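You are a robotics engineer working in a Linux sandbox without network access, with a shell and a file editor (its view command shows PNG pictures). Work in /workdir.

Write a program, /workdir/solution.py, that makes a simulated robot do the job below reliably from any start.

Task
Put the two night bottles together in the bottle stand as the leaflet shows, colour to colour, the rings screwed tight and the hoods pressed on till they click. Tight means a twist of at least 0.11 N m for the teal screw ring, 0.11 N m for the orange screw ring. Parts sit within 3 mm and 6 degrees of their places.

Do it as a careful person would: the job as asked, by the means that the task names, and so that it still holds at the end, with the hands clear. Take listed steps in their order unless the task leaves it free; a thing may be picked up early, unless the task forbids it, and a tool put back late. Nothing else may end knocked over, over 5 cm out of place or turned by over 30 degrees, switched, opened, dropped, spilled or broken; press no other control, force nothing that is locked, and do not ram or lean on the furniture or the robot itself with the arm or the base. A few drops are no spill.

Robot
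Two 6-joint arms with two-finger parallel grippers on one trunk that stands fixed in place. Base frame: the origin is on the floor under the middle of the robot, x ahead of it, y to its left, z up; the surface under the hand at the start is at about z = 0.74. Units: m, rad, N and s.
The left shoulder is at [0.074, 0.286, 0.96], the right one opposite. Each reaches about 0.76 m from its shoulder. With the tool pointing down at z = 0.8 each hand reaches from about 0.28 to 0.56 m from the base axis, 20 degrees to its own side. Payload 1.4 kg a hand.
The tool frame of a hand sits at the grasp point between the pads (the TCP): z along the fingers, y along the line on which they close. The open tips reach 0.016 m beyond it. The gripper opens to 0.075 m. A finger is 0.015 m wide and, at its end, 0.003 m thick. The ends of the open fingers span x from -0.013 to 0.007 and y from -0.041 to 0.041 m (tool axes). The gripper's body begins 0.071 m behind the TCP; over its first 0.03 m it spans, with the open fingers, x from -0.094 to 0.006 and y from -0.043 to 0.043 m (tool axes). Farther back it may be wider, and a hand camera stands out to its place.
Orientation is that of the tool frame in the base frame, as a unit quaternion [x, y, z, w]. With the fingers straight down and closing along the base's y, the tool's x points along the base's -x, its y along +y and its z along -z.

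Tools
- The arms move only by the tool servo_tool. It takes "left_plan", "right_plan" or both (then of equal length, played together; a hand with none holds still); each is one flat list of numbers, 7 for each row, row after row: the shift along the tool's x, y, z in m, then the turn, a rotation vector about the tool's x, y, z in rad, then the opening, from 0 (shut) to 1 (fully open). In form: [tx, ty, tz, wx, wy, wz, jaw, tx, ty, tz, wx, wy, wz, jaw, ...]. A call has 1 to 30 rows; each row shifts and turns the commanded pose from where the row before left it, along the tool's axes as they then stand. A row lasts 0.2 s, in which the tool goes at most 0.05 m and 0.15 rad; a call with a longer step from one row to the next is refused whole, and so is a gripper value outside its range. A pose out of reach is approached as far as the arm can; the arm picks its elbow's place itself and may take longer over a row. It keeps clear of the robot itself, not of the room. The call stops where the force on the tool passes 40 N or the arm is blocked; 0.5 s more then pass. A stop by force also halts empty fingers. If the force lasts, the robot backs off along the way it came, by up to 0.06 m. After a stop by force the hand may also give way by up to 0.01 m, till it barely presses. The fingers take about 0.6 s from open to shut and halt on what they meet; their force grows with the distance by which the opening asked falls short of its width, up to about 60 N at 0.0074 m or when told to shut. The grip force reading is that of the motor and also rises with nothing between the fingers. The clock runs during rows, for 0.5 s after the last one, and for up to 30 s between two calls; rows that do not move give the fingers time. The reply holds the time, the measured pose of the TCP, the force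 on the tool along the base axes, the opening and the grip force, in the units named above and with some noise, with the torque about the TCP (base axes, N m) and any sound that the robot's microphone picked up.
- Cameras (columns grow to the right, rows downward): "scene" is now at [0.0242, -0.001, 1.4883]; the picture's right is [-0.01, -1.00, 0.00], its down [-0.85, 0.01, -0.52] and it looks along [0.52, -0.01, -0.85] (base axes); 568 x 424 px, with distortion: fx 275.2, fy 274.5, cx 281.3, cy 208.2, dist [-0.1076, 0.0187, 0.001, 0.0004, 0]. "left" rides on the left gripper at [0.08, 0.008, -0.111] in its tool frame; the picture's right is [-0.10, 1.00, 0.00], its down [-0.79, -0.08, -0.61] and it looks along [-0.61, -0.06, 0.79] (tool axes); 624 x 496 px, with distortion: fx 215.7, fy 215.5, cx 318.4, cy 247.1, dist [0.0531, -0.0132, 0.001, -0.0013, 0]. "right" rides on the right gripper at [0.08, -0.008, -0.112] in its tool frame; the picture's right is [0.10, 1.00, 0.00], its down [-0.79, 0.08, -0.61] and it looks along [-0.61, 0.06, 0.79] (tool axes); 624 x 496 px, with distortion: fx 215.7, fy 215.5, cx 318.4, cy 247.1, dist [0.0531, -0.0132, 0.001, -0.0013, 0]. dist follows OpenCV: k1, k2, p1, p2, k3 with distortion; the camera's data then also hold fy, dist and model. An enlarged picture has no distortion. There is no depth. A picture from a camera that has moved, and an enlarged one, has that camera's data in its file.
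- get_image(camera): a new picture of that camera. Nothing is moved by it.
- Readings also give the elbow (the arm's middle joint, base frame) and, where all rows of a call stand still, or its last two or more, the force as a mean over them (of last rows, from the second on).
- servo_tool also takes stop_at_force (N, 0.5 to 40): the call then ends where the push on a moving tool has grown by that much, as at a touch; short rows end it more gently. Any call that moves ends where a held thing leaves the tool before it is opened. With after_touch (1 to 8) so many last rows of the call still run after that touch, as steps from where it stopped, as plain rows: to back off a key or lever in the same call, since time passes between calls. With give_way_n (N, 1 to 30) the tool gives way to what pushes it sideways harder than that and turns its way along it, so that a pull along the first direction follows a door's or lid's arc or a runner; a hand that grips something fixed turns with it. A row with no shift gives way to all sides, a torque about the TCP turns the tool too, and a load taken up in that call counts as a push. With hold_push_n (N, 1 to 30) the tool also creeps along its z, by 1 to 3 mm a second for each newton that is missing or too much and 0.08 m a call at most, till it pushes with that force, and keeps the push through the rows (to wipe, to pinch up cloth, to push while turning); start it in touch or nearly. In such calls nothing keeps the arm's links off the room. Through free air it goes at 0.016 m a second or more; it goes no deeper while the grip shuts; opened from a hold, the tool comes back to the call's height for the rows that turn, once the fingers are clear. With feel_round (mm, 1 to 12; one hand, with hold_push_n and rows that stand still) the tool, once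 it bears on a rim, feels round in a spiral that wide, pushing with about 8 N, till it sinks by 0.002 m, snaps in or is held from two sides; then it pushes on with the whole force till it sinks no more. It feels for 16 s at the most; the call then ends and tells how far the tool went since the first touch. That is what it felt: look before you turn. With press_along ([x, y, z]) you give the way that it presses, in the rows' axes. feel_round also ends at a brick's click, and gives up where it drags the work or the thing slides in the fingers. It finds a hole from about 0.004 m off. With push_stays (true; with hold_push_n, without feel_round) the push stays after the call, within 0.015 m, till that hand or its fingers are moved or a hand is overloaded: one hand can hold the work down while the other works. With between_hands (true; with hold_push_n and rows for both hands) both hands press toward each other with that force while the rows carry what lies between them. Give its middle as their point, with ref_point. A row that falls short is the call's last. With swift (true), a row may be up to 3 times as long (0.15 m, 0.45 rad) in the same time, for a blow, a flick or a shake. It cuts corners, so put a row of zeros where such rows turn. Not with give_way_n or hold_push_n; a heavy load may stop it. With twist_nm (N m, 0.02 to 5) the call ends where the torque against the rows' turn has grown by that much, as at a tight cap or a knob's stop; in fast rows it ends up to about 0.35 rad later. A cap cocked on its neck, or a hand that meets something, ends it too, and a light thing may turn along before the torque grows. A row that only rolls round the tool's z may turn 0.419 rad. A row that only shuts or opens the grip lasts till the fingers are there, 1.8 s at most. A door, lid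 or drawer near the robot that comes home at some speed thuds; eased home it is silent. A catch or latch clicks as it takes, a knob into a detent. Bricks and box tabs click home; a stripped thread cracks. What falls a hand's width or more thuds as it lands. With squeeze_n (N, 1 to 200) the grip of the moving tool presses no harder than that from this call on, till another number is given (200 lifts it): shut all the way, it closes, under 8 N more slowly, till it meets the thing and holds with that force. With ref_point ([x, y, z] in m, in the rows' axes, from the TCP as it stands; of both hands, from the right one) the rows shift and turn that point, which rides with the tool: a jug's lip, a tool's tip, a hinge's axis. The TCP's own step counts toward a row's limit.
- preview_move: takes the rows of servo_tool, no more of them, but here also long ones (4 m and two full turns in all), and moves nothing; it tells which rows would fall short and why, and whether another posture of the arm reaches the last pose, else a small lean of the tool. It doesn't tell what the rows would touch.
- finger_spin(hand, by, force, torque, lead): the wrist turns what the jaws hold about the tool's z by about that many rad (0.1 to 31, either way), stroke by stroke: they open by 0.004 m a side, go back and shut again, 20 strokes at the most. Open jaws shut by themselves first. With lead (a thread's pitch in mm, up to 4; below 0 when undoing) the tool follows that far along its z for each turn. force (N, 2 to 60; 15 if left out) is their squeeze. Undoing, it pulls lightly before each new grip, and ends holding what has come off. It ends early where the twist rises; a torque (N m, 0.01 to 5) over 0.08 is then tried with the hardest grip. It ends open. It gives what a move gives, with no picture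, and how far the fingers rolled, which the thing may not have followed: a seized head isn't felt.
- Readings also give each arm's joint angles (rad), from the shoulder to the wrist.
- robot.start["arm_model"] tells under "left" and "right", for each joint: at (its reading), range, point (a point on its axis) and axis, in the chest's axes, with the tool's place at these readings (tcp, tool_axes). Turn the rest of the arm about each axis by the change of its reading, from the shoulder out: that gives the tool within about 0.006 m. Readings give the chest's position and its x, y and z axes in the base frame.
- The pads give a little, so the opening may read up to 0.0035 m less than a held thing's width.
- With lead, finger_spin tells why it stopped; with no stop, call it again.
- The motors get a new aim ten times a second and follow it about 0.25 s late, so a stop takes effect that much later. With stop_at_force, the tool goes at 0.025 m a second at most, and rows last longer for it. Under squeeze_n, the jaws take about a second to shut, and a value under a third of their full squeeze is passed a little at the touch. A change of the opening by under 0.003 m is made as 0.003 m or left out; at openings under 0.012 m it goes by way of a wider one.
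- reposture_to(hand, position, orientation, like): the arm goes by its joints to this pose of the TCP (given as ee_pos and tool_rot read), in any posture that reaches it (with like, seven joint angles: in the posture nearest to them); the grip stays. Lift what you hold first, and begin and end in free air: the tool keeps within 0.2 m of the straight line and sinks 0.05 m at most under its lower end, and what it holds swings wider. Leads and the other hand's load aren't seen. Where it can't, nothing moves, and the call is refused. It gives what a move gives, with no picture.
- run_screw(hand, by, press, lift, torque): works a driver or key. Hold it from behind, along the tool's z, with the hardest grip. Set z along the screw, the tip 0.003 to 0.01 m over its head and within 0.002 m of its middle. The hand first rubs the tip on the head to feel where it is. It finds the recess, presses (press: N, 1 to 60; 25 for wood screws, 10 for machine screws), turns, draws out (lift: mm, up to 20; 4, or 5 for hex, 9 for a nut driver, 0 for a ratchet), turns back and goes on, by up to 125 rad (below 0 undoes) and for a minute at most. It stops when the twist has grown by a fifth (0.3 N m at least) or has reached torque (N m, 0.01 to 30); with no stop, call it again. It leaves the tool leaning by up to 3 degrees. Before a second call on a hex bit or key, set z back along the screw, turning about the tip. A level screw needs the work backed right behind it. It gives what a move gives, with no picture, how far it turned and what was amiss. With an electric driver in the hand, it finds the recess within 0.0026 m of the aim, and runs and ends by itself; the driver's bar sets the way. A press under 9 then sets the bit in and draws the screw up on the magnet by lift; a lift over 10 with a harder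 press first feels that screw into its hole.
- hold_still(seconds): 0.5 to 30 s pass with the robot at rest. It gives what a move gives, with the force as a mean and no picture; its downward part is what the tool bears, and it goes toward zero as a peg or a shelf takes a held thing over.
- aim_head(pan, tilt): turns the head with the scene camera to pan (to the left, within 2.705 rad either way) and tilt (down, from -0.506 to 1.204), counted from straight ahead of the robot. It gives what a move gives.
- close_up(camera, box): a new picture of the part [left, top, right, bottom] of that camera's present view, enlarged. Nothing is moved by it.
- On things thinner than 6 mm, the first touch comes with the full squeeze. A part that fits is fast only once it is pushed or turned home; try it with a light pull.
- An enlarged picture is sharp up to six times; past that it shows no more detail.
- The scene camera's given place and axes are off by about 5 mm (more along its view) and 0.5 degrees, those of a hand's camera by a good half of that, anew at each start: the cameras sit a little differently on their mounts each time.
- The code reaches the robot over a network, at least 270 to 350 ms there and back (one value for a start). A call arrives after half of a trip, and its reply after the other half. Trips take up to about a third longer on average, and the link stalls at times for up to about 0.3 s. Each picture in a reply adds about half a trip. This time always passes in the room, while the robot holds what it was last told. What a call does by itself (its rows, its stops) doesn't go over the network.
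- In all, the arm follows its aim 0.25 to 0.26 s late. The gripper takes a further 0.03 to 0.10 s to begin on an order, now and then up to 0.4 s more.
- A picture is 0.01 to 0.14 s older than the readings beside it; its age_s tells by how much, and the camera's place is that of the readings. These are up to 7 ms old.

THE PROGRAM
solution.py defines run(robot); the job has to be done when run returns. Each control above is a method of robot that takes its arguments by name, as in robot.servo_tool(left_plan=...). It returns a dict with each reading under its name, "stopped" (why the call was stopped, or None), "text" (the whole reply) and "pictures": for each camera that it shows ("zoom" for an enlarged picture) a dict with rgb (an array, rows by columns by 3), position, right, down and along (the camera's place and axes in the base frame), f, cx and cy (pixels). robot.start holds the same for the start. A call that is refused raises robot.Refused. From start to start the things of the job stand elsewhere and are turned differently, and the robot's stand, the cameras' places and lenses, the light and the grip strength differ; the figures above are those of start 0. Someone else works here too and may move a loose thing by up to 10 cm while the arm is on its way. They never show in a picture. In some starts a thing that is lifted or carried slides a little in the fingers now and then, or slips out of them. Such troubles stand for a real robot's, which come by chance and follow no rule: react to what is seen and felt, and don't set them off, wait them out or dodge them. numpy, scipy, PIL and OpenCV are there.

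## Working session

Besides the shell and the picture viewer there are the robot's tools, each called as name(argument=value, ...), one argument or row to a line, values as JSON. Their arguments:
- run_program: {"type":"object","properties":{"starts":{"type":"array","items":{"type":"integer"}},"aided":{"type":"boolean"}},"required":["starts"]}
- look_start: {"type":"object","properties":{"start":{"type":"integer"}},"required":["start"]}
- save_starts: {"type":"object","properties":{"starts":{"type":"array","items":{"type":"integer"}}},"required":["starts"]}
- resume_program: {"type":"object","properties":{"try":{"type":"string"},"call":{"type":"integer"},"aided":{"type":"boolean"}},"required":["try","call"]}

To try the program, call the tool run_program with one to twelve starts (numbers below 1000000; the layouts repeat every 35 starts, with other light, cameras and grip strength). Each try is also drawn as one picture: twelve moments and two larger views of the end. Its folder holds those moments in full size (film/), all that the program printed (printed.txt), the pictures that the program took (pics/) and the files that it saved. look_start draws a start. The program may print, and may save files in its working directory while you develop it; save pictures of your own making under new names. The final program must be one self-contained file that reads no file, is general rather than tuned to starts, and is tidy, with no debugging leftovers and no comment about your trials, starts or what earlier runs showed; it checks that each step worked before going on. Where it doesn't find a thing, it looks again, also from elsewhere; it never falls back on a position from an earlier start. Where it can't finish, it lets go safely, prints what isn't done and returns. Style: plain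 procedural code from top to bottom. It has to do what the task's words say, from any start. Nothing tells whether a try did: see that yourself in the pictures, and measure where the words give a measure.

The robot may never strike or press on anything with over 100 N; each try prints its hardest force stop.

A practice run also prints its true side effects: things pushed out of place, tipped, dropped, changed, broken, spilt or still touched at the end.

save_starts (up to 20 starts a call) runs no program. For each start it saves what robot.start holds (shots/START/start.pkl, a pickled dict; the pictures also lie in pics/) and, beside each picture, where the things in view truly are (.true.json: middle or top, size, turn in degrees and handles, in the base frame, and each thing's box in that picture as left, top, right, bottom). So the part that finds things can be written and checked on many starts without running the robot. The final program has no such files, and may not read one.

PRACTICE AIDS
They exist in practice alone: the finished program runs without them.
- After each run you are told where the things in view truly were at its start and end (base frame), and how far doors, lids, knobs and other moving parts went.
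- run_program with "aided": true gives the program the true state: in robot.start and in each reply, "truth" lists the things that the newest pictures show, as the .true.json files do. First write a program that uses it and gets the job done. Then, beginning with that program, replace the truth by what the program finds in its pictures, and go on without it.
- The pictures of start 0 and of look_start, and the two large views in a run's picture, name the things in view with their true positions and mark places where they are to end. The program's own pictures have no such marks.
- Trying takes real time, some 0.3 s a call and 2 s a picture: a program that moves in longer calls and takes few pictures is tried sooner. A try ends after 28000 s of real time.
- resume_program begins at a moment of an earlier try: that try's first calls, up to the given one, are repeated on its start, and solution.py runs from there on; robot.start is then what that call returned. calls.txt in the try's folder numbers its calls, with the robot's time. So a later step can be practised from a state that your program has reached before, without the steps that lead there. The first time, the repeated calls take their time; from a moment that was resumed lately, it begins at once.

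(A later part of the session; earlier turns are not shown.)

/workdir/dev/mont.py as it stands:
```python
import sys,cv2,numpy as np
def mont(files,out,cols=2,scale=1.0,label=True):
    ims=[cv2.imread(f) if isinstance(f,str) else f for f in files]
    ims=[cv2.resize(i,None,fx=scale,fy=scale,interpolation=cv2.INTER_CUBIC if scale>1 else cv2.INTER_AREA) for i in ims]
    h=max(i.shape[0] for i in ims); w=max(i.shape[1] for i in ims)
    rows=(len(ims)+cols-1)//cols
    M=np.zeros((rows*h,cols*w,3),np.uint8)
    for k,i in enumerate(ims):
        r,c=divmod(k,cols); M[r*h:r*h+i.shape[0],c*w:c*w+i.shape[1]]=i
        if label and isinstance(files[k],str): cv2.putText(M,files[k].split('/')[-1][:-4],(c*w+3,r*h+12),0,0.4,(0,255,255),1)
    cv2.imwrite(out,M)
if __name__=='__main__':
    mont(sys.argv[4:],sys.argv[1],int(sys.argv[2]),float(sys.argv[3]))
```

run_program(
  starts=[236,237,238,239,240,241,242,243,244,245,246,247],
)

```text
start 236: the program ran to its end; ended at 1369 s after 556 calls; force stops 0; side effects: none; picture: runs/056_start236/film.png
truly, at the start (base frame, m): bottle stand middle [0.504, 0.1, 0.758], turned -90.0 degrees; teal wide bottle middle [0.391, -0.006, 0.79], turned 83.0 degrees; vent tube middle [0.592, 0.1, 0.754], turned 59.0 degrees; wide teat middle [0.403, 0.415, 0.759], turned -148.0 degrees; orange wide bottle middle [0.44, -0.273, 0.79], turned -38.0 degrees; vent tube middle [0.666, 0.269, 0.779], turned -13.0 degrees; wide teat middle [0.385, -0.147, 0.759], turned 116.0 degrees; teal screw ring middle [0.36, 0.153, 0.748], turned -22.0 degrees; teal bottle hood middle [0.495, 0.293, 0.767], turned -17.0 degrees; orange screw ring middle [0.633, -0.181, 0.748], turned -41.0 degrees; orange bottle hood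 middle [0.528, -0.081, 0.767], turned 126.0 degrees
truly, at the end (base frame, m): bottle stand middle [0.487, 0.092, 0.758], turned -101.0 degrees; teal wide bottle middle [0.504, 0.145, 0.802], turned 92.0 degrees; vent tube middle [0.386, -0.419, 0.779], turned 86.0 degrees; wide teat middle [0.403, 0.415, 0.759], turned -148.0 degrees; orange wide bottle middle [0.458, 0.035, 0.802], turned -30.0 degrees; vent tube middle [0.504, 0.146, 0.825], turned -44.0 degrees; wide teat middle [0.385, -0.147, 0.759], turned 116.0 degrees; teal screw ring middle [0.36, 0.153, 0.748], turned -22.0 degrees; teal bottle hood middle [0.495, 0.293, 0.767], turned -17.0 degrees; orange screw ring middle [0.633, -0.181, 0.748], turned -41.0 degrees; orange bottle hood middle [0.528, -0.08, 0.767], turned 126.0 degrees
the left hand does not get to its place
the orange tube is not where it should be
the orange tube can't be reached
the orange tube slipped out of the right hand
the orange tube has swung round in the right hand
the right hand is held up
the orange tube meets something on its way down
the right hand is held up
the orange tube slipped out of the right hand
Not done: orange tube, teal teat, orange teat, teal ring, orange ring, teal hood, orange hood

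start 237: the program ran to its end; ended at 1494 s after 697 calls; force stops 0; side effects: none; picture: runs/056_start237/film.png
truly, at the start (base frame, m): bottle stand middle [0.366, -0.088, 0.758], turned -179.0 degrees; teal wide bottle middle [0.577, 0.12, 0.79], turned -149.0 degrees; vent tube middle [0.431, 0.191, 0.779], turned -177.0 degrees; wide teat middle [0.459, 0.067, 0.759], turned -149.0 degrees; orange wide bottle middle [0.404, -0.224, 0.79], turned -134.0 degrees; vent tube middle [0.518, -0.029, 0.779], turned 105.0 degrees; wide teat middle [0.614, -0.109, 0.759], turned 23.0 degrees; teal screw ring middle [0.449, 0.275, 0.748], turned -72.0 degrees; teal bottle hood middle [0.584, 0.31, 0.767], turned 116.0 degrees; orange screw ring middle [0.608, -0.25, 0.748], turned -107.0 degrees; orange bottle hood middle [0.477, -0.318, 0.767], turned -159.0 degrees; tube holder middle [0.526, -0.102, 0.777], turned -97.0 degrees
truly, at the end (base frame, m): bottle stand middle [0.366, -0.087, 0.758], turned -179.0 degrees; teal wide bottle middle [0.423, -0.093, 0.802], turned 163.0 degrees; vent tube middle [0.311, -0.095, 0.825], turned 141.0 degrees; wide teat middle [0.311, -0.095, 0.873], turned 170.0 degrees; orange wide bottle middle [0.31, -0.094, 0.802], turned -100.0 degrees; vent tube middle [0.424, -0.094, 0.825], turned 44.0 degrees; teal screw ring middle [0.423, -0.093, 0.852], turned 143.0 degrees; teal bottle hood middle [0.423, -0.093, 0.874], turned 66.0 degrees; orange screw ring middle [0.31, -0.094, 0.852], turned -173.0 degrees; orange bottle hood middle [0.31, -0.094, 0.874], turned -120.0 degrees
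Both bottles are put together.

start 238: the program ran to its end; ended at 1469 s after 681 calls; force stops 0; side effects: none; picture: runs/056_start238/film.png
truly, at the start (base frame, m): bottle stand middle [0.31, 0.098, 0.758], turned 31.0 degrees; teal wide bottle middle [0.532, 0.212, 0.79], turned -144.0 degrees; vent tube middle [0.546, 0.127, 0.779], turned -40.0 degrees; wide teat middle [0.415, -0.099, 0.759], turned -65.0 degrees; orange wide bottle middle [0.399, -0.322, 0.79], turned -108.0 degrees; vent tube middle [0.38, -0.182, 0.754], turned 15.0 degrees; wide teat middle [0.57, -0.272, 0.759], turned -116.0 degrees; teal screw ring middle [0.422, 0.316, 0.748], turned -54.0 degrees; teal bottle hood middle [0.561, 0.34, 0.767], turned 50.0 degrees; orange screw ring middle [0.372, -0.232, 0.748], turned -111.0 degrees; orange bottle hood middle [0.532, -0.113, 0.767], turned -80.0 degrees; tube holder middle [0.524, 0.073, 0.777], turned -64.0 degrees
truly, at the end (base frame, m): bottle stand middle [0.31, 0.098, 0.758], turned 31.0 degrees; teal wide bottle middle [0.261, 0.074, 0.802], turned 52.0 degrees; vent tube middle [0.356, 0.133, 0.825], turned -90.0 degrees; orange wide bottle middle [0.356, 0.133, 0.802], turned -74.0 degrees; vent tube middle [0.261, 0.075, 0.825], turned -99.0 degrees; wide teat middle [0.355, 0.132, 0.873], turned -95.0 degrees; teal screw ring middle [0.261, 0.074, 0.852], turned 154.0 degrees; teal bottle hood middle [0.261, 0.074, 0.874], turned -1.0 degrees; orange screw ring middle [0.356, 0.133, 0.852], turned 170.0 degrees; orange bottle hood middle [0.356, 0.133, 0.874], turned -41.0 degrees
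Both bottles are put together.

start 239: the program ran to its end; ended at 1534 s after 717 calls; force stops 0; side effects: none; picture: runs/056_start239/film.png
truly, at the start (base frame, m): bottle stand middle [0.416, 0.028, 0.758], turned 7.0 degrees; teal wide bottle middle [0.471, 0.397, 0.79], turned 165.0 degrees; vent tube middle [0.472, 0.271, 0.779], turned 20.0 degrees; wide teat middle [0.28, 0.227, 0.759], turned -162.0 degrees; orange wide bottle middle [0.623, -0.308, 0.79], turned -18.0 degrees; vent tube middle [0.493, -0.122, 0.779], turned 110.0 degrees; wide teat middle [0.422, -0.137, 0.759], turned 160.0 degrees; teal screw ring middle [0.492, 0.181, 0.748], turned -64.0 degrees; teal bottle hood middle [0.356, 0.14, 0.767], turned -85.0 degrees; orange screw ring middle [0.367, -0.235, 0.748], turned 2.0 degrees; orange bottle hood middle [0.534, -0.228, 0.767], turned -108.0 degrees
truly, at the end (base frame, m): bottle stand middle [0.417, 0.028, 0.758], turned 7.0 degrees; teal wide bottle middle [0.36, 0.026, 0.802], turned 96.0 degrees; vent tube middle [0.361, 0.026, 0.825], turned -36.0 degrees; wide teat middle [0.471, 0.042, 0.873], turned -146.0 degrees; orange wide bottle middle [0.471, 0.042, 0.802], turned 0.0 degrees; vent tube middle [0.471, 0.042, 0.825], turned 133.0 degrees; teal screw ring middle [0.36, 0.026, 0.852], turned 146.0 degrees; teal bottle hood middle [0.36, 0.026, 0.874], turned -124.0 degrees; orange screw ring middle [0.471, 0.042, 0.852], turned -80.0 degrees; orange bottle hood middle [0.471, 0.042, 0.874], turned -78.0 degrees
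the teal tube slipped out of the right hand
Both bottles are put together.

start 240: the program ran to its end; ended at 1707 s after 761 calls; force stops 0; side effects: none; picture: runs/056_start240/film.png
truly, at the start (base frame, m): bottle stand middle [0.504, 0.0, 0.758], turned -90.0 degrees; teal wide bottle middle [0.61, 0.116, 0.79], turned 162.0 degrees; vent tube middle [0.392, 0.135, 0.779], turned -124.0 degrees; wide teat middle [0.404, -0.079, 0.759], turned -159.0 degrees; orange wide bottle middle [0.516, -0.176, 0.79], turned 129.0 degrees; vent tube middle [0.355, -0.201, 0.779], turned 149.0 degrees; wide teat middle [0.624, -0.202, 0.759], turned 30.0 degrees; teal screw ring middle [0.326, 0.174, 0.748], turned 139.0 degrees; teal bottle hood middle [0.58, 0.276, 0.767], turned -75.0 degrees; orange screw ring middle [0.374, -0.254, 0.748], turned -154.0 degrees; orange bottle hood middle [0.568, -0.315, 0.767], turned 66.0 degrees; tube holder middle [0.62, 0.0, 0.777], turned -90.0 degrees
truly, at the end (base frame, m): bottle stand middle [0.506, 0.001, 0.758], turned -90.0 degrees; teal wide bottle middle [0.512, 0.057, 0.802], turned 137.0 degrees; vent tube middle [0.513, 0.057, 0.825], turned -141.0 degrees; orange wide bottle middle [0.513, -0.055, 0.802], turned 125.0 degrees; vent tube middle [0.513, -0.055, 0.825], turned 133.0 degrees; wide teat middle [0.512, -0.054, 0.873], turned 22.0 degrees; teal screw ring middle [0.512, 0.057, 0.852], turned 55.0 degrees; teal bottle hood middle [0.512, 0.057, 0.874], turned -105.0 degrees; orange screw ring middle [0.513, -0.055, 0.852], turned 111.0 degrees; orange bottle hood middle [0.513, -0.055, 0.874], turned 96.0 degrees
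Both bottles are put together.

start 241: the program ran to its end; ended at 1476 s after 682 calls; force stops 0; side effects: none; picture: runs/056_start241/film.png
truly, at the start (base frame, m): bottle stand middle [0.454, 0.1, 0.758], turned -90.0 degrees; teal wide bottle middle [0.588, 0.229, 0.79], turned 117.0 degrees; vent tube middle [0.347, -0.016, 0.779], turned 121.0 degrees; wide teat middle [0.446, 0.421, 0.759], turned -28.0 degrees; orange wide bottle middle [0.619, -0.039, 0.79], turned 84.0 degrees; vent tube middle [0.491, -0.083, 0.779], turned 68.0 degrees; wide teat middle [0.353, -0.108, 0.759], turned 164.0 degrees; teal screw ring middle [0.542, 0.325, 0.748], turned -145.0 degrees; teal bottle hood middle [0.266, 0.292, 0.767], turned -144.0 degrees; orange screw ring middle [0.375, -0.193, 0.748], turned 1.0 degrees; orange bottle hood middle [0.551, -0.175, 0.767], turned 21.0 degrees; tube holder middle [0.57, 0.1, 0.777], turned -90.0 degrees
truly, at the end (base frame, m): bottle stand middle [0.454, 0.1, 0.758], turned -90.0 degrees; teal wide bottle middle [0.46, 0.155, 0.802], turned 71.0 degrees; vent tube middle [0.459, 0.155, 0.825], turned 115.0 degrees; orange wide bottle middle [0.46, 0.045, 0.802], turned 66.0 degrees; vent tube middle [0.459, 0.045, 0.825], turned 69.0 degrees; wide teat middle [0.459, 0.046, 0.873], turned 160.0 degrees; teal screw ring middle [0.46, 0.155, 0.852], turned 70.0 degrees; teal bottle hood middle [0.46, 0.155, 0.874], turned 16.0 degrees; orange screw ring middle [0.46, 0.045, 0.852], turned -87.0 degrees; orange bottle hood middle [0.46, 0.045, 0.874], turned 41.0 degrees
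Both bottles are put together.

start 242: the program ran to its end; ended at 1461 s after 680 calls; force stops 0; side effects: none; picture: runs/056_start242/film.png
truly, at the start (base frame, m): bottle stand middle [0.454, 0.15, 0.758], turned -90.0 degrees; teal wide bottle middle [0.567, 0.359, 0.79], turned -176.0 degrees; vent tube middle [0.419, 0.447, 0.779], turned 166.0 degrees; wide teat middle [0.43, 0.297, 0.759], turned -174.0 degrees; orange wide bottle middle [0.325, 0.035, 0.79], turned -40.0 degrees; vent tube middle [0.362, 0.162, 0.779], turned -18.0 degrees; wide teat middle [0.528, -0.035, 0.759], turned 41.0 degrees; teal screw ring middle [0.353, 0.327, 0.748], turned -169.0 degrees; teal bottle hood middle [0.542, 0.486, 0.767], turned 84.0 degrees; orange screw ring middle [0.48, -0.256, 0.748], turned 54.0 degrees; orange bottle hood middle [0.322, -0.12, 0.767], turned 138.0 degrees; tube holder middle [0.57, 0.15, 0.777], turned -90.0 degrees; leaflet middle [0.725, 0.233, 0.873], turned -94.0 degrees
truly, at the end (base frame, m): bottle stand middle [0.454, 0.15, 0.758], turned -90.0 degrees; teal wide bottle middle [0.462, 0.207, 0.802], turned 149.0 degrees; vent tube middle [0.461, 0.095, 0.825], turned 104.0 degrees; orange wide bottle middle [0.461, 0.094, 0.802], turned -134.0 degrees; vent tube middle [0.462, 0.206, 0.825], turned -29.0 degrees; wide teat middle [0.461, 0.095, 0.873], turned 29.0 degrees; teal screw ring middle [0.462, 0.207, 0.852], turned 65.0 degrees; teal bottle hood middle [0.462, 0.207, 0.874], turned 54.0 degrees; orange screw ring middle [0.461, 0.094, 0.852], turned -9.0 degrees; orange bottle hood middle [0.461, 0.094, 0.874], turned 168.0 degrees
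Both bottles are put together.

start 243: the program ran to its end; ended at 1488 s after 681 calls; force stops 0; side effects: none; picture: runs/056_start243/film.png
truly, at the start (base frame, m): bottle stand middle [0.419, 0.052, 0.758], turned 0.0 degrees; teal wide bottle middle [0.59, 0.068, 0.79], turned 18.0 degrees; vent tube middle [0.375, 0.164, 0.779], turned 128.0 degrees; wide teat middle [0.634, 0.216, 0.759], turned 82.0 degrees; orange wide bottle middle [0.505, -0.17, 0.79], turned 124.0 degrees; vent tube middle [0.538, -0.36, 0.779], turned 94.0 degrees; wide teat middle [0.445, -0.267, 0.759], turned 106.0 degrees; teal screw ring middle [0.576, 0.342, 0.748], turned 172.0 degrees; teal bottle hood middle [0.5, 0.192, 0.767], turned -102.0 degrees; orange screw ring middle [0.463, -0.345, 0.748], turned 158.0 degrees; orange bottle hood middle [0.307, -0.204, 0.767], turned 37.0 degrees; tube holder middle [0.57, -0.05, 0.777], turned -90.0 degrees
truly, at the end (base frame, m): bottle stand middle [0.419, 0.052, 0.758], turned 0.0 degrees; teal wide bottle middle [0.363, 0.059, 0.802], turned -19.0 degrees; vent tube middle [0.476, 0.056, 0.825], turned 89.0 degrees; wide teat middle [0.476, 0.056, 0.873], turned 32.0 degrees; orange wide bottle middle [0.475, 0.057, 0.802], turned 117.0 degrees; vent tube middle [0.363, 0.059, 0.825], turned 136.0 degrees; teal screw ring middle [0.363, 0.059, 0.852], turned 24.0 degrees; teal bottle hood middle [0.363, 0.059, 0.874], turned -132.0 degrees; orange screw ring middle [0.475, 0.057, 0.852], turned 88.0 degrees; orange bottle hood middle [0.475, 0.057, 0.874], turned 77.0 degrees
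the orange teat is not where it should be
Both bottles are put together.

start 244: the program ran to its end; ended at 1591 s after 714 calls; force stops 0; side effects: none; picture: runs/056_start244/film.png
truly, at the start (base frame, m): bottle stand middle [0.432, 0.064, 0.758], turned -87.0 degrees; teal wide bottle middle [0.642, 0.41, 0.79], turned 125.0 degrees; vent tube middle [0.515, 0.037, 0.754], turned 176.0 degrees; wide teat middle [0.381, 0.355, 0.759], turned -137.0 degrees; orange wide bottle middle [0.519, -0.118, 0.79], turned -107.0 degrees; vent tube middle [0.371, 0.217, 0.779], turned 92.0 degrees; wide teat middle [0.312, 0.021, 0.759], turned -163.0 degrees; teal screw ring middle [0.447, 0.251, 0.748], turned 17.0 degrees; teal bottle hood middle [0.539, 0.235, 0.767], turned 145.0 degrees; orange screw ring middle [0.489, -0.29, 0.748], turned -107.0 degrees; orange bottle hood middle [0.718, -0.167, 0.767], turned 14.0 degrees; tube holder middle [0.565, 0.09, 0.777], turned -60.0 degrees
truly, at the end (base frame, m): bottle stand middle [0.433, 0.064, 0.758], turned -87.0 degrees; teal wide bottle middle [0.436, 0.122, 0.802], turned 67.0 degrees; vent tube middle [0.442, 0.01, 0.825], turned -69.0 degrees; orange wide bottle middle [0.442, 0.009, 0.802], turned -94.0 degrees; vent tube middle [0.435, 0.122, 0.825], turned 58.0 degrees; wide teat middle [0.442, 0.01, 0.873], turned -49.0 degrees; teal screw ring middle [0.436, 0.122, 0.852], turned -109.0 degrees; teal bottle hood middle [0.436, 0.122, 0.874], turned 125.0 degrees; orange screw ring middle [0.442, 0.009, 0.852], turned -174.0 degrees; orange bottle hood middle [0.442, 0.009, 0.874], turned 25.0 degrees
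no longer in the same place: orange bottle
the right hand does not get to its place
Both bottles are put together.

start 245: the program ran to its end; ended at 1408 s after 642 calls; force stops 0; side effects: none; picture: runs/056_start245/film.png
truly, at the start (base frame, m): bottle stand middle [0.371, 0.025, 0.758], turned -105.0 degrees; teal wide bottle middle [0.509, -0.089, 0.79], turned 102.0 degrees; vent tube middle [0.451, -0.321, 0.779], turned 59.0 degrees; wide teat middle [0.541, 0.184, 0.759], turned -144.0 degrees; orange wide bottle middle [0.607, -0.188, 0.79], turned -50.0 degrees; vent tube middle [0.692, -0.36, 0.779], turned -168.0 degrees; wide teat middle [0.48, -0.208, 0.759], turned -129.0 degrees; teal screw ring middle [0.363, 0.203, 0.748], turned 88.0 degrees; teal bottle hood middle [0.676, 0.214, 0.767], turned 79.0 degrees; orange screw ring middle [0.554, -0.413, 0.748], turned -81.0 degrees; orange bottle hood middle [0.572, -0.324, 0.767], turned 85.0 degrees
truly, at the end (base frame, m): bottle stand middle [0.371, 0.025, 0.758], turned -105.0 degrees; teal wide bottle middle [0.392, 0.078, 0.802], turned 116.0 degrees; vent tube middle [0.364, -0.03, 0.825], turned 83.0 degrees; orange wide bottle middle [0.363, -0.031, 0.802], turned -36.0 degrees; vent tube middle [0.392, 0.078, 0.825], turned -135.0 degrees; wide teat middle [0.363, -0.03, 0.873], turned -111.0 degrees; teal screw ring middle [0.392, 0.078, 0.852], turned -36.0 degrees; teal bottle hood middle [0.392, 0.078, 0.874], turned 47.0 degrees; orange screw ring middle [0.363, -0.031, 0.852], turned -139.0 degrees; orange bottle hood middle [0.363, -0.031, 0.874], turned 118.0 degrees
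Both bottles are put together.

start 246: the program ran to its end; ended at 1439 s after 664 calls; force stops 0; side effects: none; picture: runs/056_start246/film.png
truly, at the start (base frame, m): bottle stand middle [0.366, 0.061, 0.758], turned -23.0 degrees; teal wide bottle middle [0.418, 0.22, 0.79], turned -102.0 degrees; vent tube middle [0.619, 0.217, 0.779], turned 24.0 degrees; wide teat middle [0.613, 0.296, 0.759], turned 34.0 degrees; orange wide bottle middle [0.617, -0.094, 0.79], turned 62.0 degrees; vent tube middle [0.543, -0.275, 0.779], turned -17.0 degrees; wide teat middle [0.351, -0.191, 0.759], turned -84.0 degrees; teal screw ring middle [0.524, 0.214, 0.748], turned 133.0 degrees; teal bottle hood middle [0.487, 0.312, 0.767], turned 102.0 degrees; orange screw ring middle [0.427, -0.088, 0.748], turned -176.0 degrees; orange bottle hood middle [0.435, -0.287, 0.767], turned 18.0 degrees
truly, at the end (base frame, m): bottle stand middle [0.366, 0.061, 0.758], turned -23.0 degrees; teal wide bottle middle [0.317, 0.088, 0.802], turned -154.0 degrees; vent tube middle [0.419, 0.044, 0.825], turned -13.0 degrees; wide teat middle [0.419, 0.044, 0.873], turned -35.0 degrees; orange wide bottle middle [0.42, 0.044, 0.802], turned 78.0 degrees; vent tube middle [0.316, 0.088, 0.825], turned 13.0 degrees; teal screw ring middle [0.317, 0.088, 0.852], turned -8.0 degrees; teal bottle hood middle [0.317, 0.088, 0.874], turned 63.0 degrees; orange screw ring middle [0.42, 0.044, 0.852], turned 99.0 degrees; orange bottle hood middle [0.42, 0.044, 0.874], turned 67.0 degrees
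Both bottles are put together.

start 247: the program ran to its end; ended at 1536 s after 704 calls; force stops 0; side effects: none; picture: runs/056_start247/film.png
truly, at the start (base frame, m): bottle stand middle [0.504, 0.1, 0.758], turned -90.0 degrees; teal wide bottle middle [0.359, 0.05, 0.79], turned -119.0 degrees; vent tube middle [0.553, 0.385, 0.779], turned 108.0 degrees; wide teat middle [0.538, 0.479, 0.759], turned -91.0 degrees; orange wide bottle middle [0.533, -0.192, 0.79], turned -88.0 degrees; vent tube middle [0.555, 0.318, 0.779], turned 73.0 degrees; wide teat middle [0.424, -0.068, 0.759], turned -176.0 degrees; teal screw ring middle [0.374, 0.245, 0.748], turned 169.0 degrees; teal bottle hood middle [0.411, 0.342, 0.767], turned -174.0 degrees; orange screw ring middle [0.314, -0.036, 0.748], turned -103.0 degrees; orange bottle hood middle [0.489, -0.301, 0.767], turned 178.0 degrees; tube holder middle [0.62, 0.1, 0.777], turned -90.0 degrees
truly, at the end (base frame, m): bottle stand middle [0.504, 0.1, 0.758], turned -90.0 degrees; teal wide bottle middle [0.509, 0.157, 0.802], turned -1.0 degrees; vent tube middle [0.51, 0.045, 0.825], turned 49.0 degrees; orange wide bottle middle [0.511, 0.045, 0.802], turned -73.0 degrees; vent tube middle [0.51, 0.157, 0.825], turned 39.0 degrees; wide teat middle [0.509, 0.045, 0.873], turned -177.0 degrees; teal screw ring middle [0.509, 0.157, 0.852], turned 168.0 degrees; teal bottle hood middle [0.509, 0.157, 0.874], turned 46.0 degrees; orange screw ring middle [0.511, 0.045, 0.852], turned -180.0 degrees; orange bottle hood middle [0.511, 0.045, 0.874], turned -142.0 degrees
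the orange bottle slipped out of the right hand
Both bottles are put together.
```

```bash
cd /workdir; cmp solution.py dev/solution_v9.py && echo v9; ls runs/056_start236/film; ls runs/056_start236/pics | grep png | tr '\n' ' '
```

```text
v9
00_0s.png
01_65s.png
02_103s.png
03_177s.png
04_249s.png
05_400s.png
06_543s.png
07_757s.png
08_895s.png
09_1057s.png
10_1176s.png
11_1369s.png
000_left.png 000_right.png 000_scene.png 003_zoom.png 006_zoom.png 009_scene.png 010_zoom.png 011_zoom.png 012_zoom.png 013_zoom.png 017_left.png 019_zoom.png 023_zoom.png 028_zoom.png 038_left.png 041_right.png 042_zoom.png 043_zoom.png 055_zoom.png 056_zoom.png 070_zoom.png 072_zoom.png 075_zoom.png 076_zoom.png 082_right.png 086_zoom.png 090_zoom.png 095_zoom.png 103_right.png 106_left.png 107_zoom.png 108_zoom.png 116_zoom.png 117_zoom.png 138_zoom.png 139_zoom.png 143_zoom.png 144_zoom.png 150_left.png 152_zoom.png 157_zoom.png 161_zoom.png 178_left.png 180_right.png 181_zoom.png 182_zoom.png 191_zoom.png 192_zoom.png 201_zoom.png 202_zoom.png 205_zoom.png 206_zoom.png 210_left.png 212_zoom.png 215_zoom.png 220_zoom.png 242_scene.png 243_zoom.png 244_zoom.png 245_zoom.png 247_left.png 249_zoom.png 253_zoom.png 256_zoom.png 270_left.png 271_zoom.png 289_scene.png 290_zoom.png 291_zoom.png 292_zoom.png 293_zoom.png 295_left.png 302_zoom.png 306_zoom.png 309_zoom.png 317_left.png 319_right.png 320_zoom.png 321_zoom.png 331_zoom.png 332_zoom.png 350_zoom.png 351_zoom.png 354_zoom.png 355_zoom.png 361_scene.png 362_zoom.png 363_zoom.png 364_zoom.png 365_zoom.png 368_scene.png 369_zoom.png 370_zoom.png 371_zoom.png 373_left.png 375_left.png 378_left.png 380_left.png 383_right.png 385_right.png 389_right.png 398_zoom.png 401_zoom.png 404_zoom.png 418_scene.png 419_zoom.png 420_zoom.png 421_zoom.png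 422_zoom.png 424_right.png 431_zoom.png 435_zoom.png 438_zoom.png 446_right.png 448_left.png 449_zoom.png 450_zoom.png 467_zoom.png 468_zoom.png 475_scene.png 476_zoom.png 477_zoom.png 478_zoom.png 480_right.png 482_left.png 483_zoom.png 484_zoom.png 503_scene.png 504_zoom.png 505_zoom.png 506_zoom.png 509_right.png 511_left.png 512_zoom.png 513_zoom.png 529_scene.png 530_zoom.png 531_zoom.png 532_zoom.png 534_right.png 535_zoom.png 552_scene.png 553_zoom.png 554_zoom.png 555_zoom.png 556_zoom.png 558_right.png 564_zoom.png 567_zoom.png 572_zoom.png 580_right.png 582_left.png 583_zoom.png 584_zoom.png 
```

View /workdir/runs/056_start236/film.png

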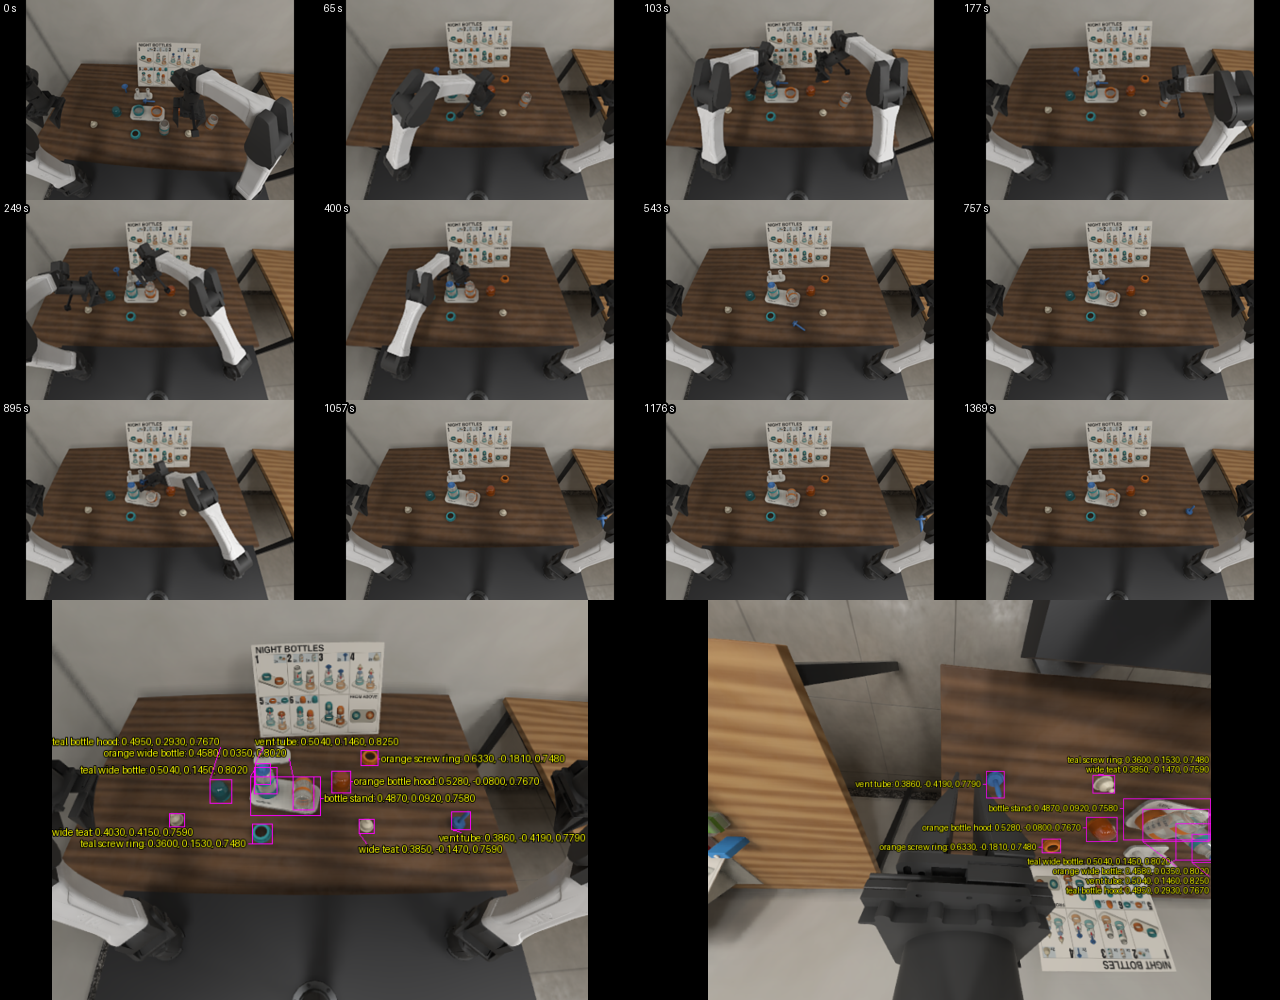

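```bash
cd /workdir && P=runs/056_start236/pics; python dev/mont.py /tmp/a.png 4 0.62 $P/011_zoom.png $P/013_zoom.png $P/205_zoom.png $P/210_left.png $P/212_zoom.png $P/215_zoom.png $P/220_zoom.png $P/244_zoom.png $P/247_left.png $P/249_zoom.png $P/253_zoom.png $P/256_zoom.png $P/270_left.png $P/271_zoom.png $P/291_zoom.png $P/293_zoom.png;  python dev/mont.py /tmp/b.png 4 0.62 $P/317_left.png $P/320_zoom.png $P/321_zoom.png $P/331_zoom.png $P/332_zoom.png $P/350_zoom.png $P/351_zoom.png $P/354_zoom.png $P/355_zoom.png $P/363_zoom.png $P/365_zoom.png $P/398_zoom.png $P/449_zoom.png $P/450_zoom.png $P/467_zoom.png $P/468_zoom.png
```

```text
(no output)
```

View /tmp/a.png

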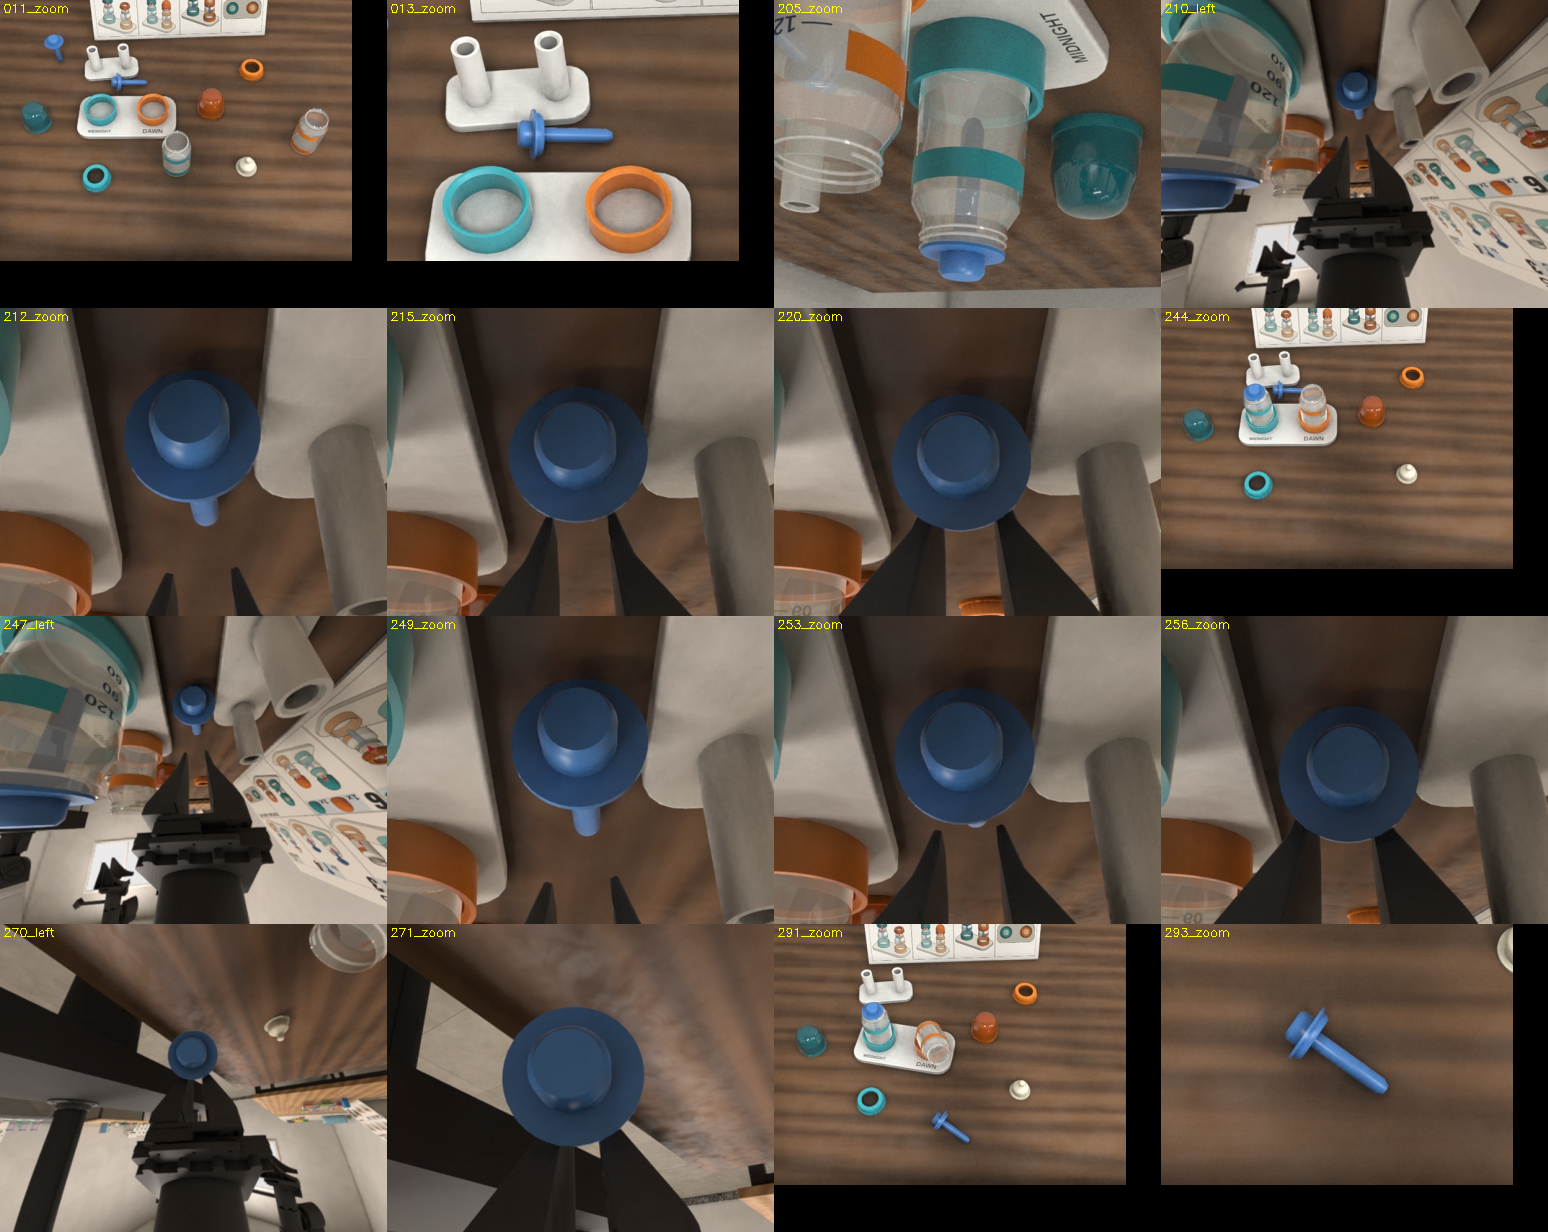

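View /tmp/b.png

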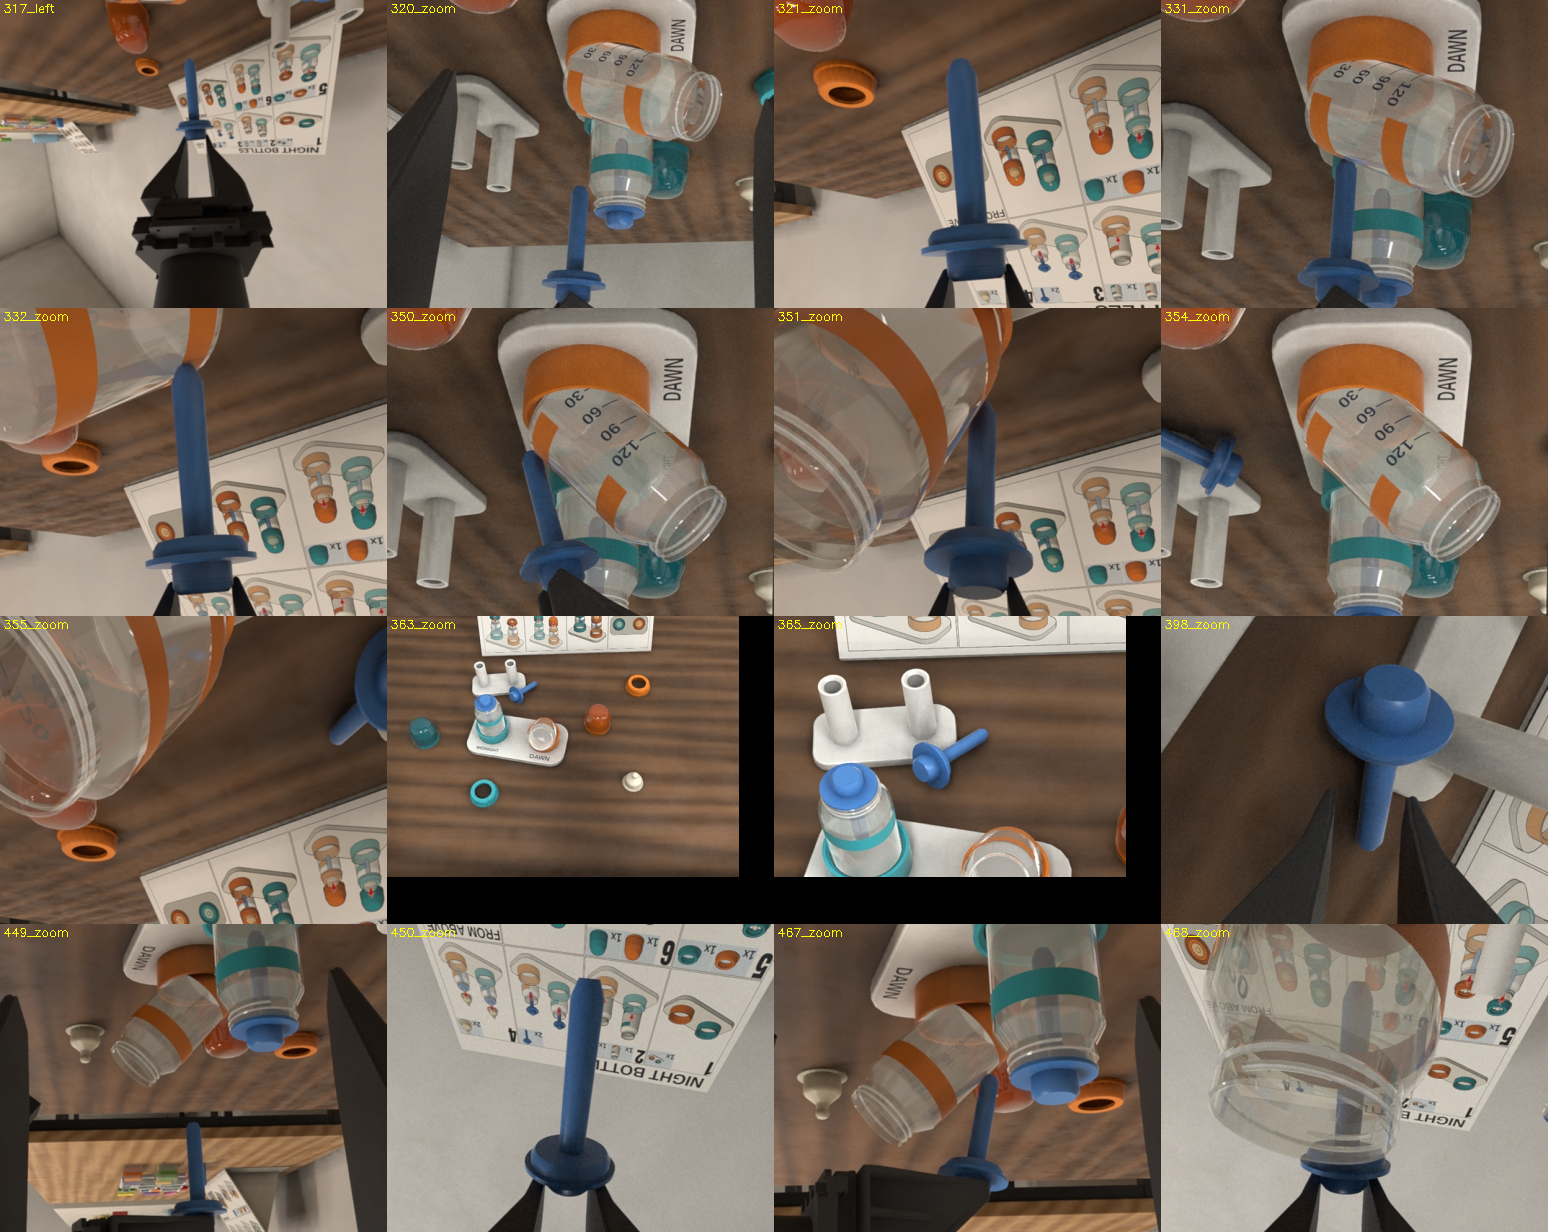

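```bash
cd /workdir && ls shots | head -50 | tr '\n' ' '; cat dev/harness.py | head -60; python - <<'EOF'
import re,glob,os
calls=open('/workdir/runs/056_start236/calls.txt').read().split('\n')
pics=sorted((int(os.path.basename(f).split('_')[0]),os.path.basename(f)) for f in glob.glob('/workdir/runs/056_start236/pics/*.json') if not os.path.basename(f).startswith('000'))
k=0
for c in calls:
    if not c: continue
    tag=''
    if 'get_image' in c or 'close_up' in c: tag=pics[k][1];k+=1
    if 165<=int(c.split()[0])<=262: print(c,tag,end='; ')
EOF
```

```text
0 1 10 11 12 13 14 15 16 17 18 19 2 20 21 218 22 23 24 25 26 27 28 29 3 30 31 32 33 34 4 5 6 7 8 9 """development harness: logs calls, saves overlays, checkpoints"""
import sys;sys.path.insert(0,'/workdir/dev')
import load
from load import *
G=load.__dict__
class Log:
    def __init__(s,robot,n=0): s.r=robot;s.start=robot.start;s.Refused=robot.Refused;s.n=n;s.verbose=False;s.truth=robot.start.get('truth');s.f=open('texts.txt','w')
    def __getattr__(s,name):
        def f(**k):
            s.n+=1
            r=getattr(s.r,name)(**k)
            if 'truth' in r: s.truth=r['truth']
            s.f.write(f"#{s.n} {name} { {a:(b if not a.endswith('_plan') else (len(b)//7,np.round(np.reshape(b,(-1,7))[:,:6].sum(0),4).tolist(),b[-1])) for a,b in k.items()} }\n{r['text']}\n\n");s.f.flush()
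            if r.get('stopped'): print(f'#{s.n} STOP',r['stopped'])
            return r
        return f
def checkpoint(tag=''):
    d={k:v for k,v in S.__dict__.items() if k not in('robot','whole')}
    d['reply']={k:v for k,v in d['reply'].items() if k!='pictures'}
    d['whole']={c:SimpleNamespace(**{k:x for k,x in v.__dict__.items() if k not in('rgb','gx','gy')}) for c,v in S.whole.items()}
    pickle.dump(d,open(f'state_{S.robot.n}.pkl','wb'));print('CHECKPOINT',tag,S.robot.n,'t',S.reply['time_s'])
def restore(robot,run,n):
    S.__dict__.update(pickle.load(open(f'/workdir/runs/{run}/state_{n}.pkl','rb')));S.robot=Log(robot,n)
def show(view,fits,tag=''):
    cv2.imwrite(f'o{S.robot.n:03d}{tag}.jpg',draw(view,fits))
def brief(h,tag=''):
    r=S.reply;a=S.arms[h];p,R,_=frame(h)
    extra=[l for l in r['text'].split('\n') if not l.startswith(('left_','right_','time_s','chest','head','left joints','right joints'))]
    print(f'#{S.robot.n}',tag,'p',np.round(p*1000,1),'lag',np.round((a.command[0]-a.read[0])*1000,1),'F',r.get(h+'_mean force',r[h+'_ft_force']),'T',r[h+'_ft_torque'],'o',r[h+'_opening'],r[h+'_gripper_force'],' '.join(extra)[:400])
def tr(word):
    print('   truth',[(t['name'],t['centre'],t['yaw'],t['tilt']) for t in S.robot.truth if any(w in t['name'] for w in word.split(','))])
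165 356.7 s servo_tool ; 166 358.5 s servo_tool ; 167 360.4 s servo_tool ; 168 360.8 s close_up 201_zoom.json; 169 361.3 s close_up 202_zoom.json; 170 363.8 s servo_tool ; 171 366.2 s servo_tool ; 172 366.6 s close_up 205_zoom.json; 173 367.1 s close_up 206_zoom.json; 174 379.9 s servo_tool ; 175 383.8 s servo_tool ; 176 384.2 s get_image 210_left.json; 177 386.8 s servo_tool ; 178 387.1 s close_up 212_zoom.json; 179 389.8 s servo_tool ; 180 392.0 s servo_tool ; 181 392.4 s close_up 215_zoom.json; 182 395.8 s servo_tool ; 183 397.8 s servo_tool ; 184 399.9 s servo_tool ; 185 400.3 s close_up 220_zoom.json; 186 402.5 s servo_tool ; 187 404.3 s servo_tool ; 188 406.2 s servo_tool ; 189 408.0 s servo_tool ; 190 409.9 s servo_tool ; 191 411.7 s servo_tool ; 192 413.8 s servo_tool ; 193 415.6 s servo_tool ; 194 417.7 s servo_tool ; 195 419.8 s servo_tool ; 196 421.6 s servo_tool ; 197 423.5 s servo_tool ; 198 425.4 s servo_tool ; 199 427.2 s servo_tool ; 200 429.3 s servo_tool ; 201 431.1 s servo_tool ; 202 432.8 s servo_tool ; 203 434.9 s servo_tool ; 204 436.3 s servo_tool ; 205 442.2 s servo_tool ; 206 442.6 s get_image 242_scene.json; 207 443.3 s close_up 243_zoom.json; 208 443.8 s close_up 244_zoom.json; 209 444.3 s close_up 245_zoom.json; 210 458.9 s servo_tool ; 211 459.3 s get_image 247_left.json; 212 461.9 s servo_tool ; 213 462.2 s close_up 249_zoom.json; 214 464.8 s servo_tool ; 215 467.1 s servo_tool ; 216 467.4 s close_up 253_zoom.json; 217 470.8 s servo_tool ; 218 472.8 s servo_tool ; 219 473.4 s close_up 256_zoom.json; 220 475.8 s servo_tool ; 221 477.6 s servo_tool ; 222 479.7 s servo_tool ; 223 481.8 s servo_tool ; 224 483.6 s servo_tool ; 225 485.5 s servo_tool ; 226 487.3 s servo_tool ; 227 489.2 s servo_tool ; 228 491.1 s servo_tool ; 229 493.7 s servo_tool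 ; 230 496.4 s servo_tool ; 231 502.4 s servo_tool ; 232 502.8 s get_image 270_left.json; 233 503.4 s close_up 271_zoom.json; 234 506.4 s servo_tool ; 235 508.7 s servo_tool ; 236 511.0 s servo_tool ; 237 513.2 s servo_tool ; 238 515.4 s servo_tool ; 239 517.7 s servo_tool ; 240 520.0 s servo_tool ; 241 522.2 s servo_tool ; 242 524.5 s servo_tool ; 243 526.4 s servo_tool ; 244 528.2 s servo_tool ; 245 530.1 s servo_tool ; 246 531.9 s servo_tool ; 247 533.8 s servo_tool ; 248 536.2 s servo_tool ; 249 543.1 s servo_tool ; 250 543.5 s get_image 289_scene.json; 251 544.1 s close_up 290_zoom.json; 252 544.7 s close_up 291_zoom.json; 253 545.2 s close_up 292_zoom.json; 254 549.7 s close_up 293_zoom.json; 255 567.3 s servo_tool ; 256 567.7 s get_image 295_left.json; 257 570.4 s servo_tool ; 258 572.6 s servo_tool ; 259 574.9 s servo_tool ; 260 577.2 s servo_tool ; 261 579.4 s servo_tool ; 262 579.8 s close_up 302_zoom.json; 
```

save_starts(
  starts=[236],
)

```text
shots/236: start.pkl, pics/000_scene.true.json, pics/000_right.true.json, pics/000_left.true.json
```

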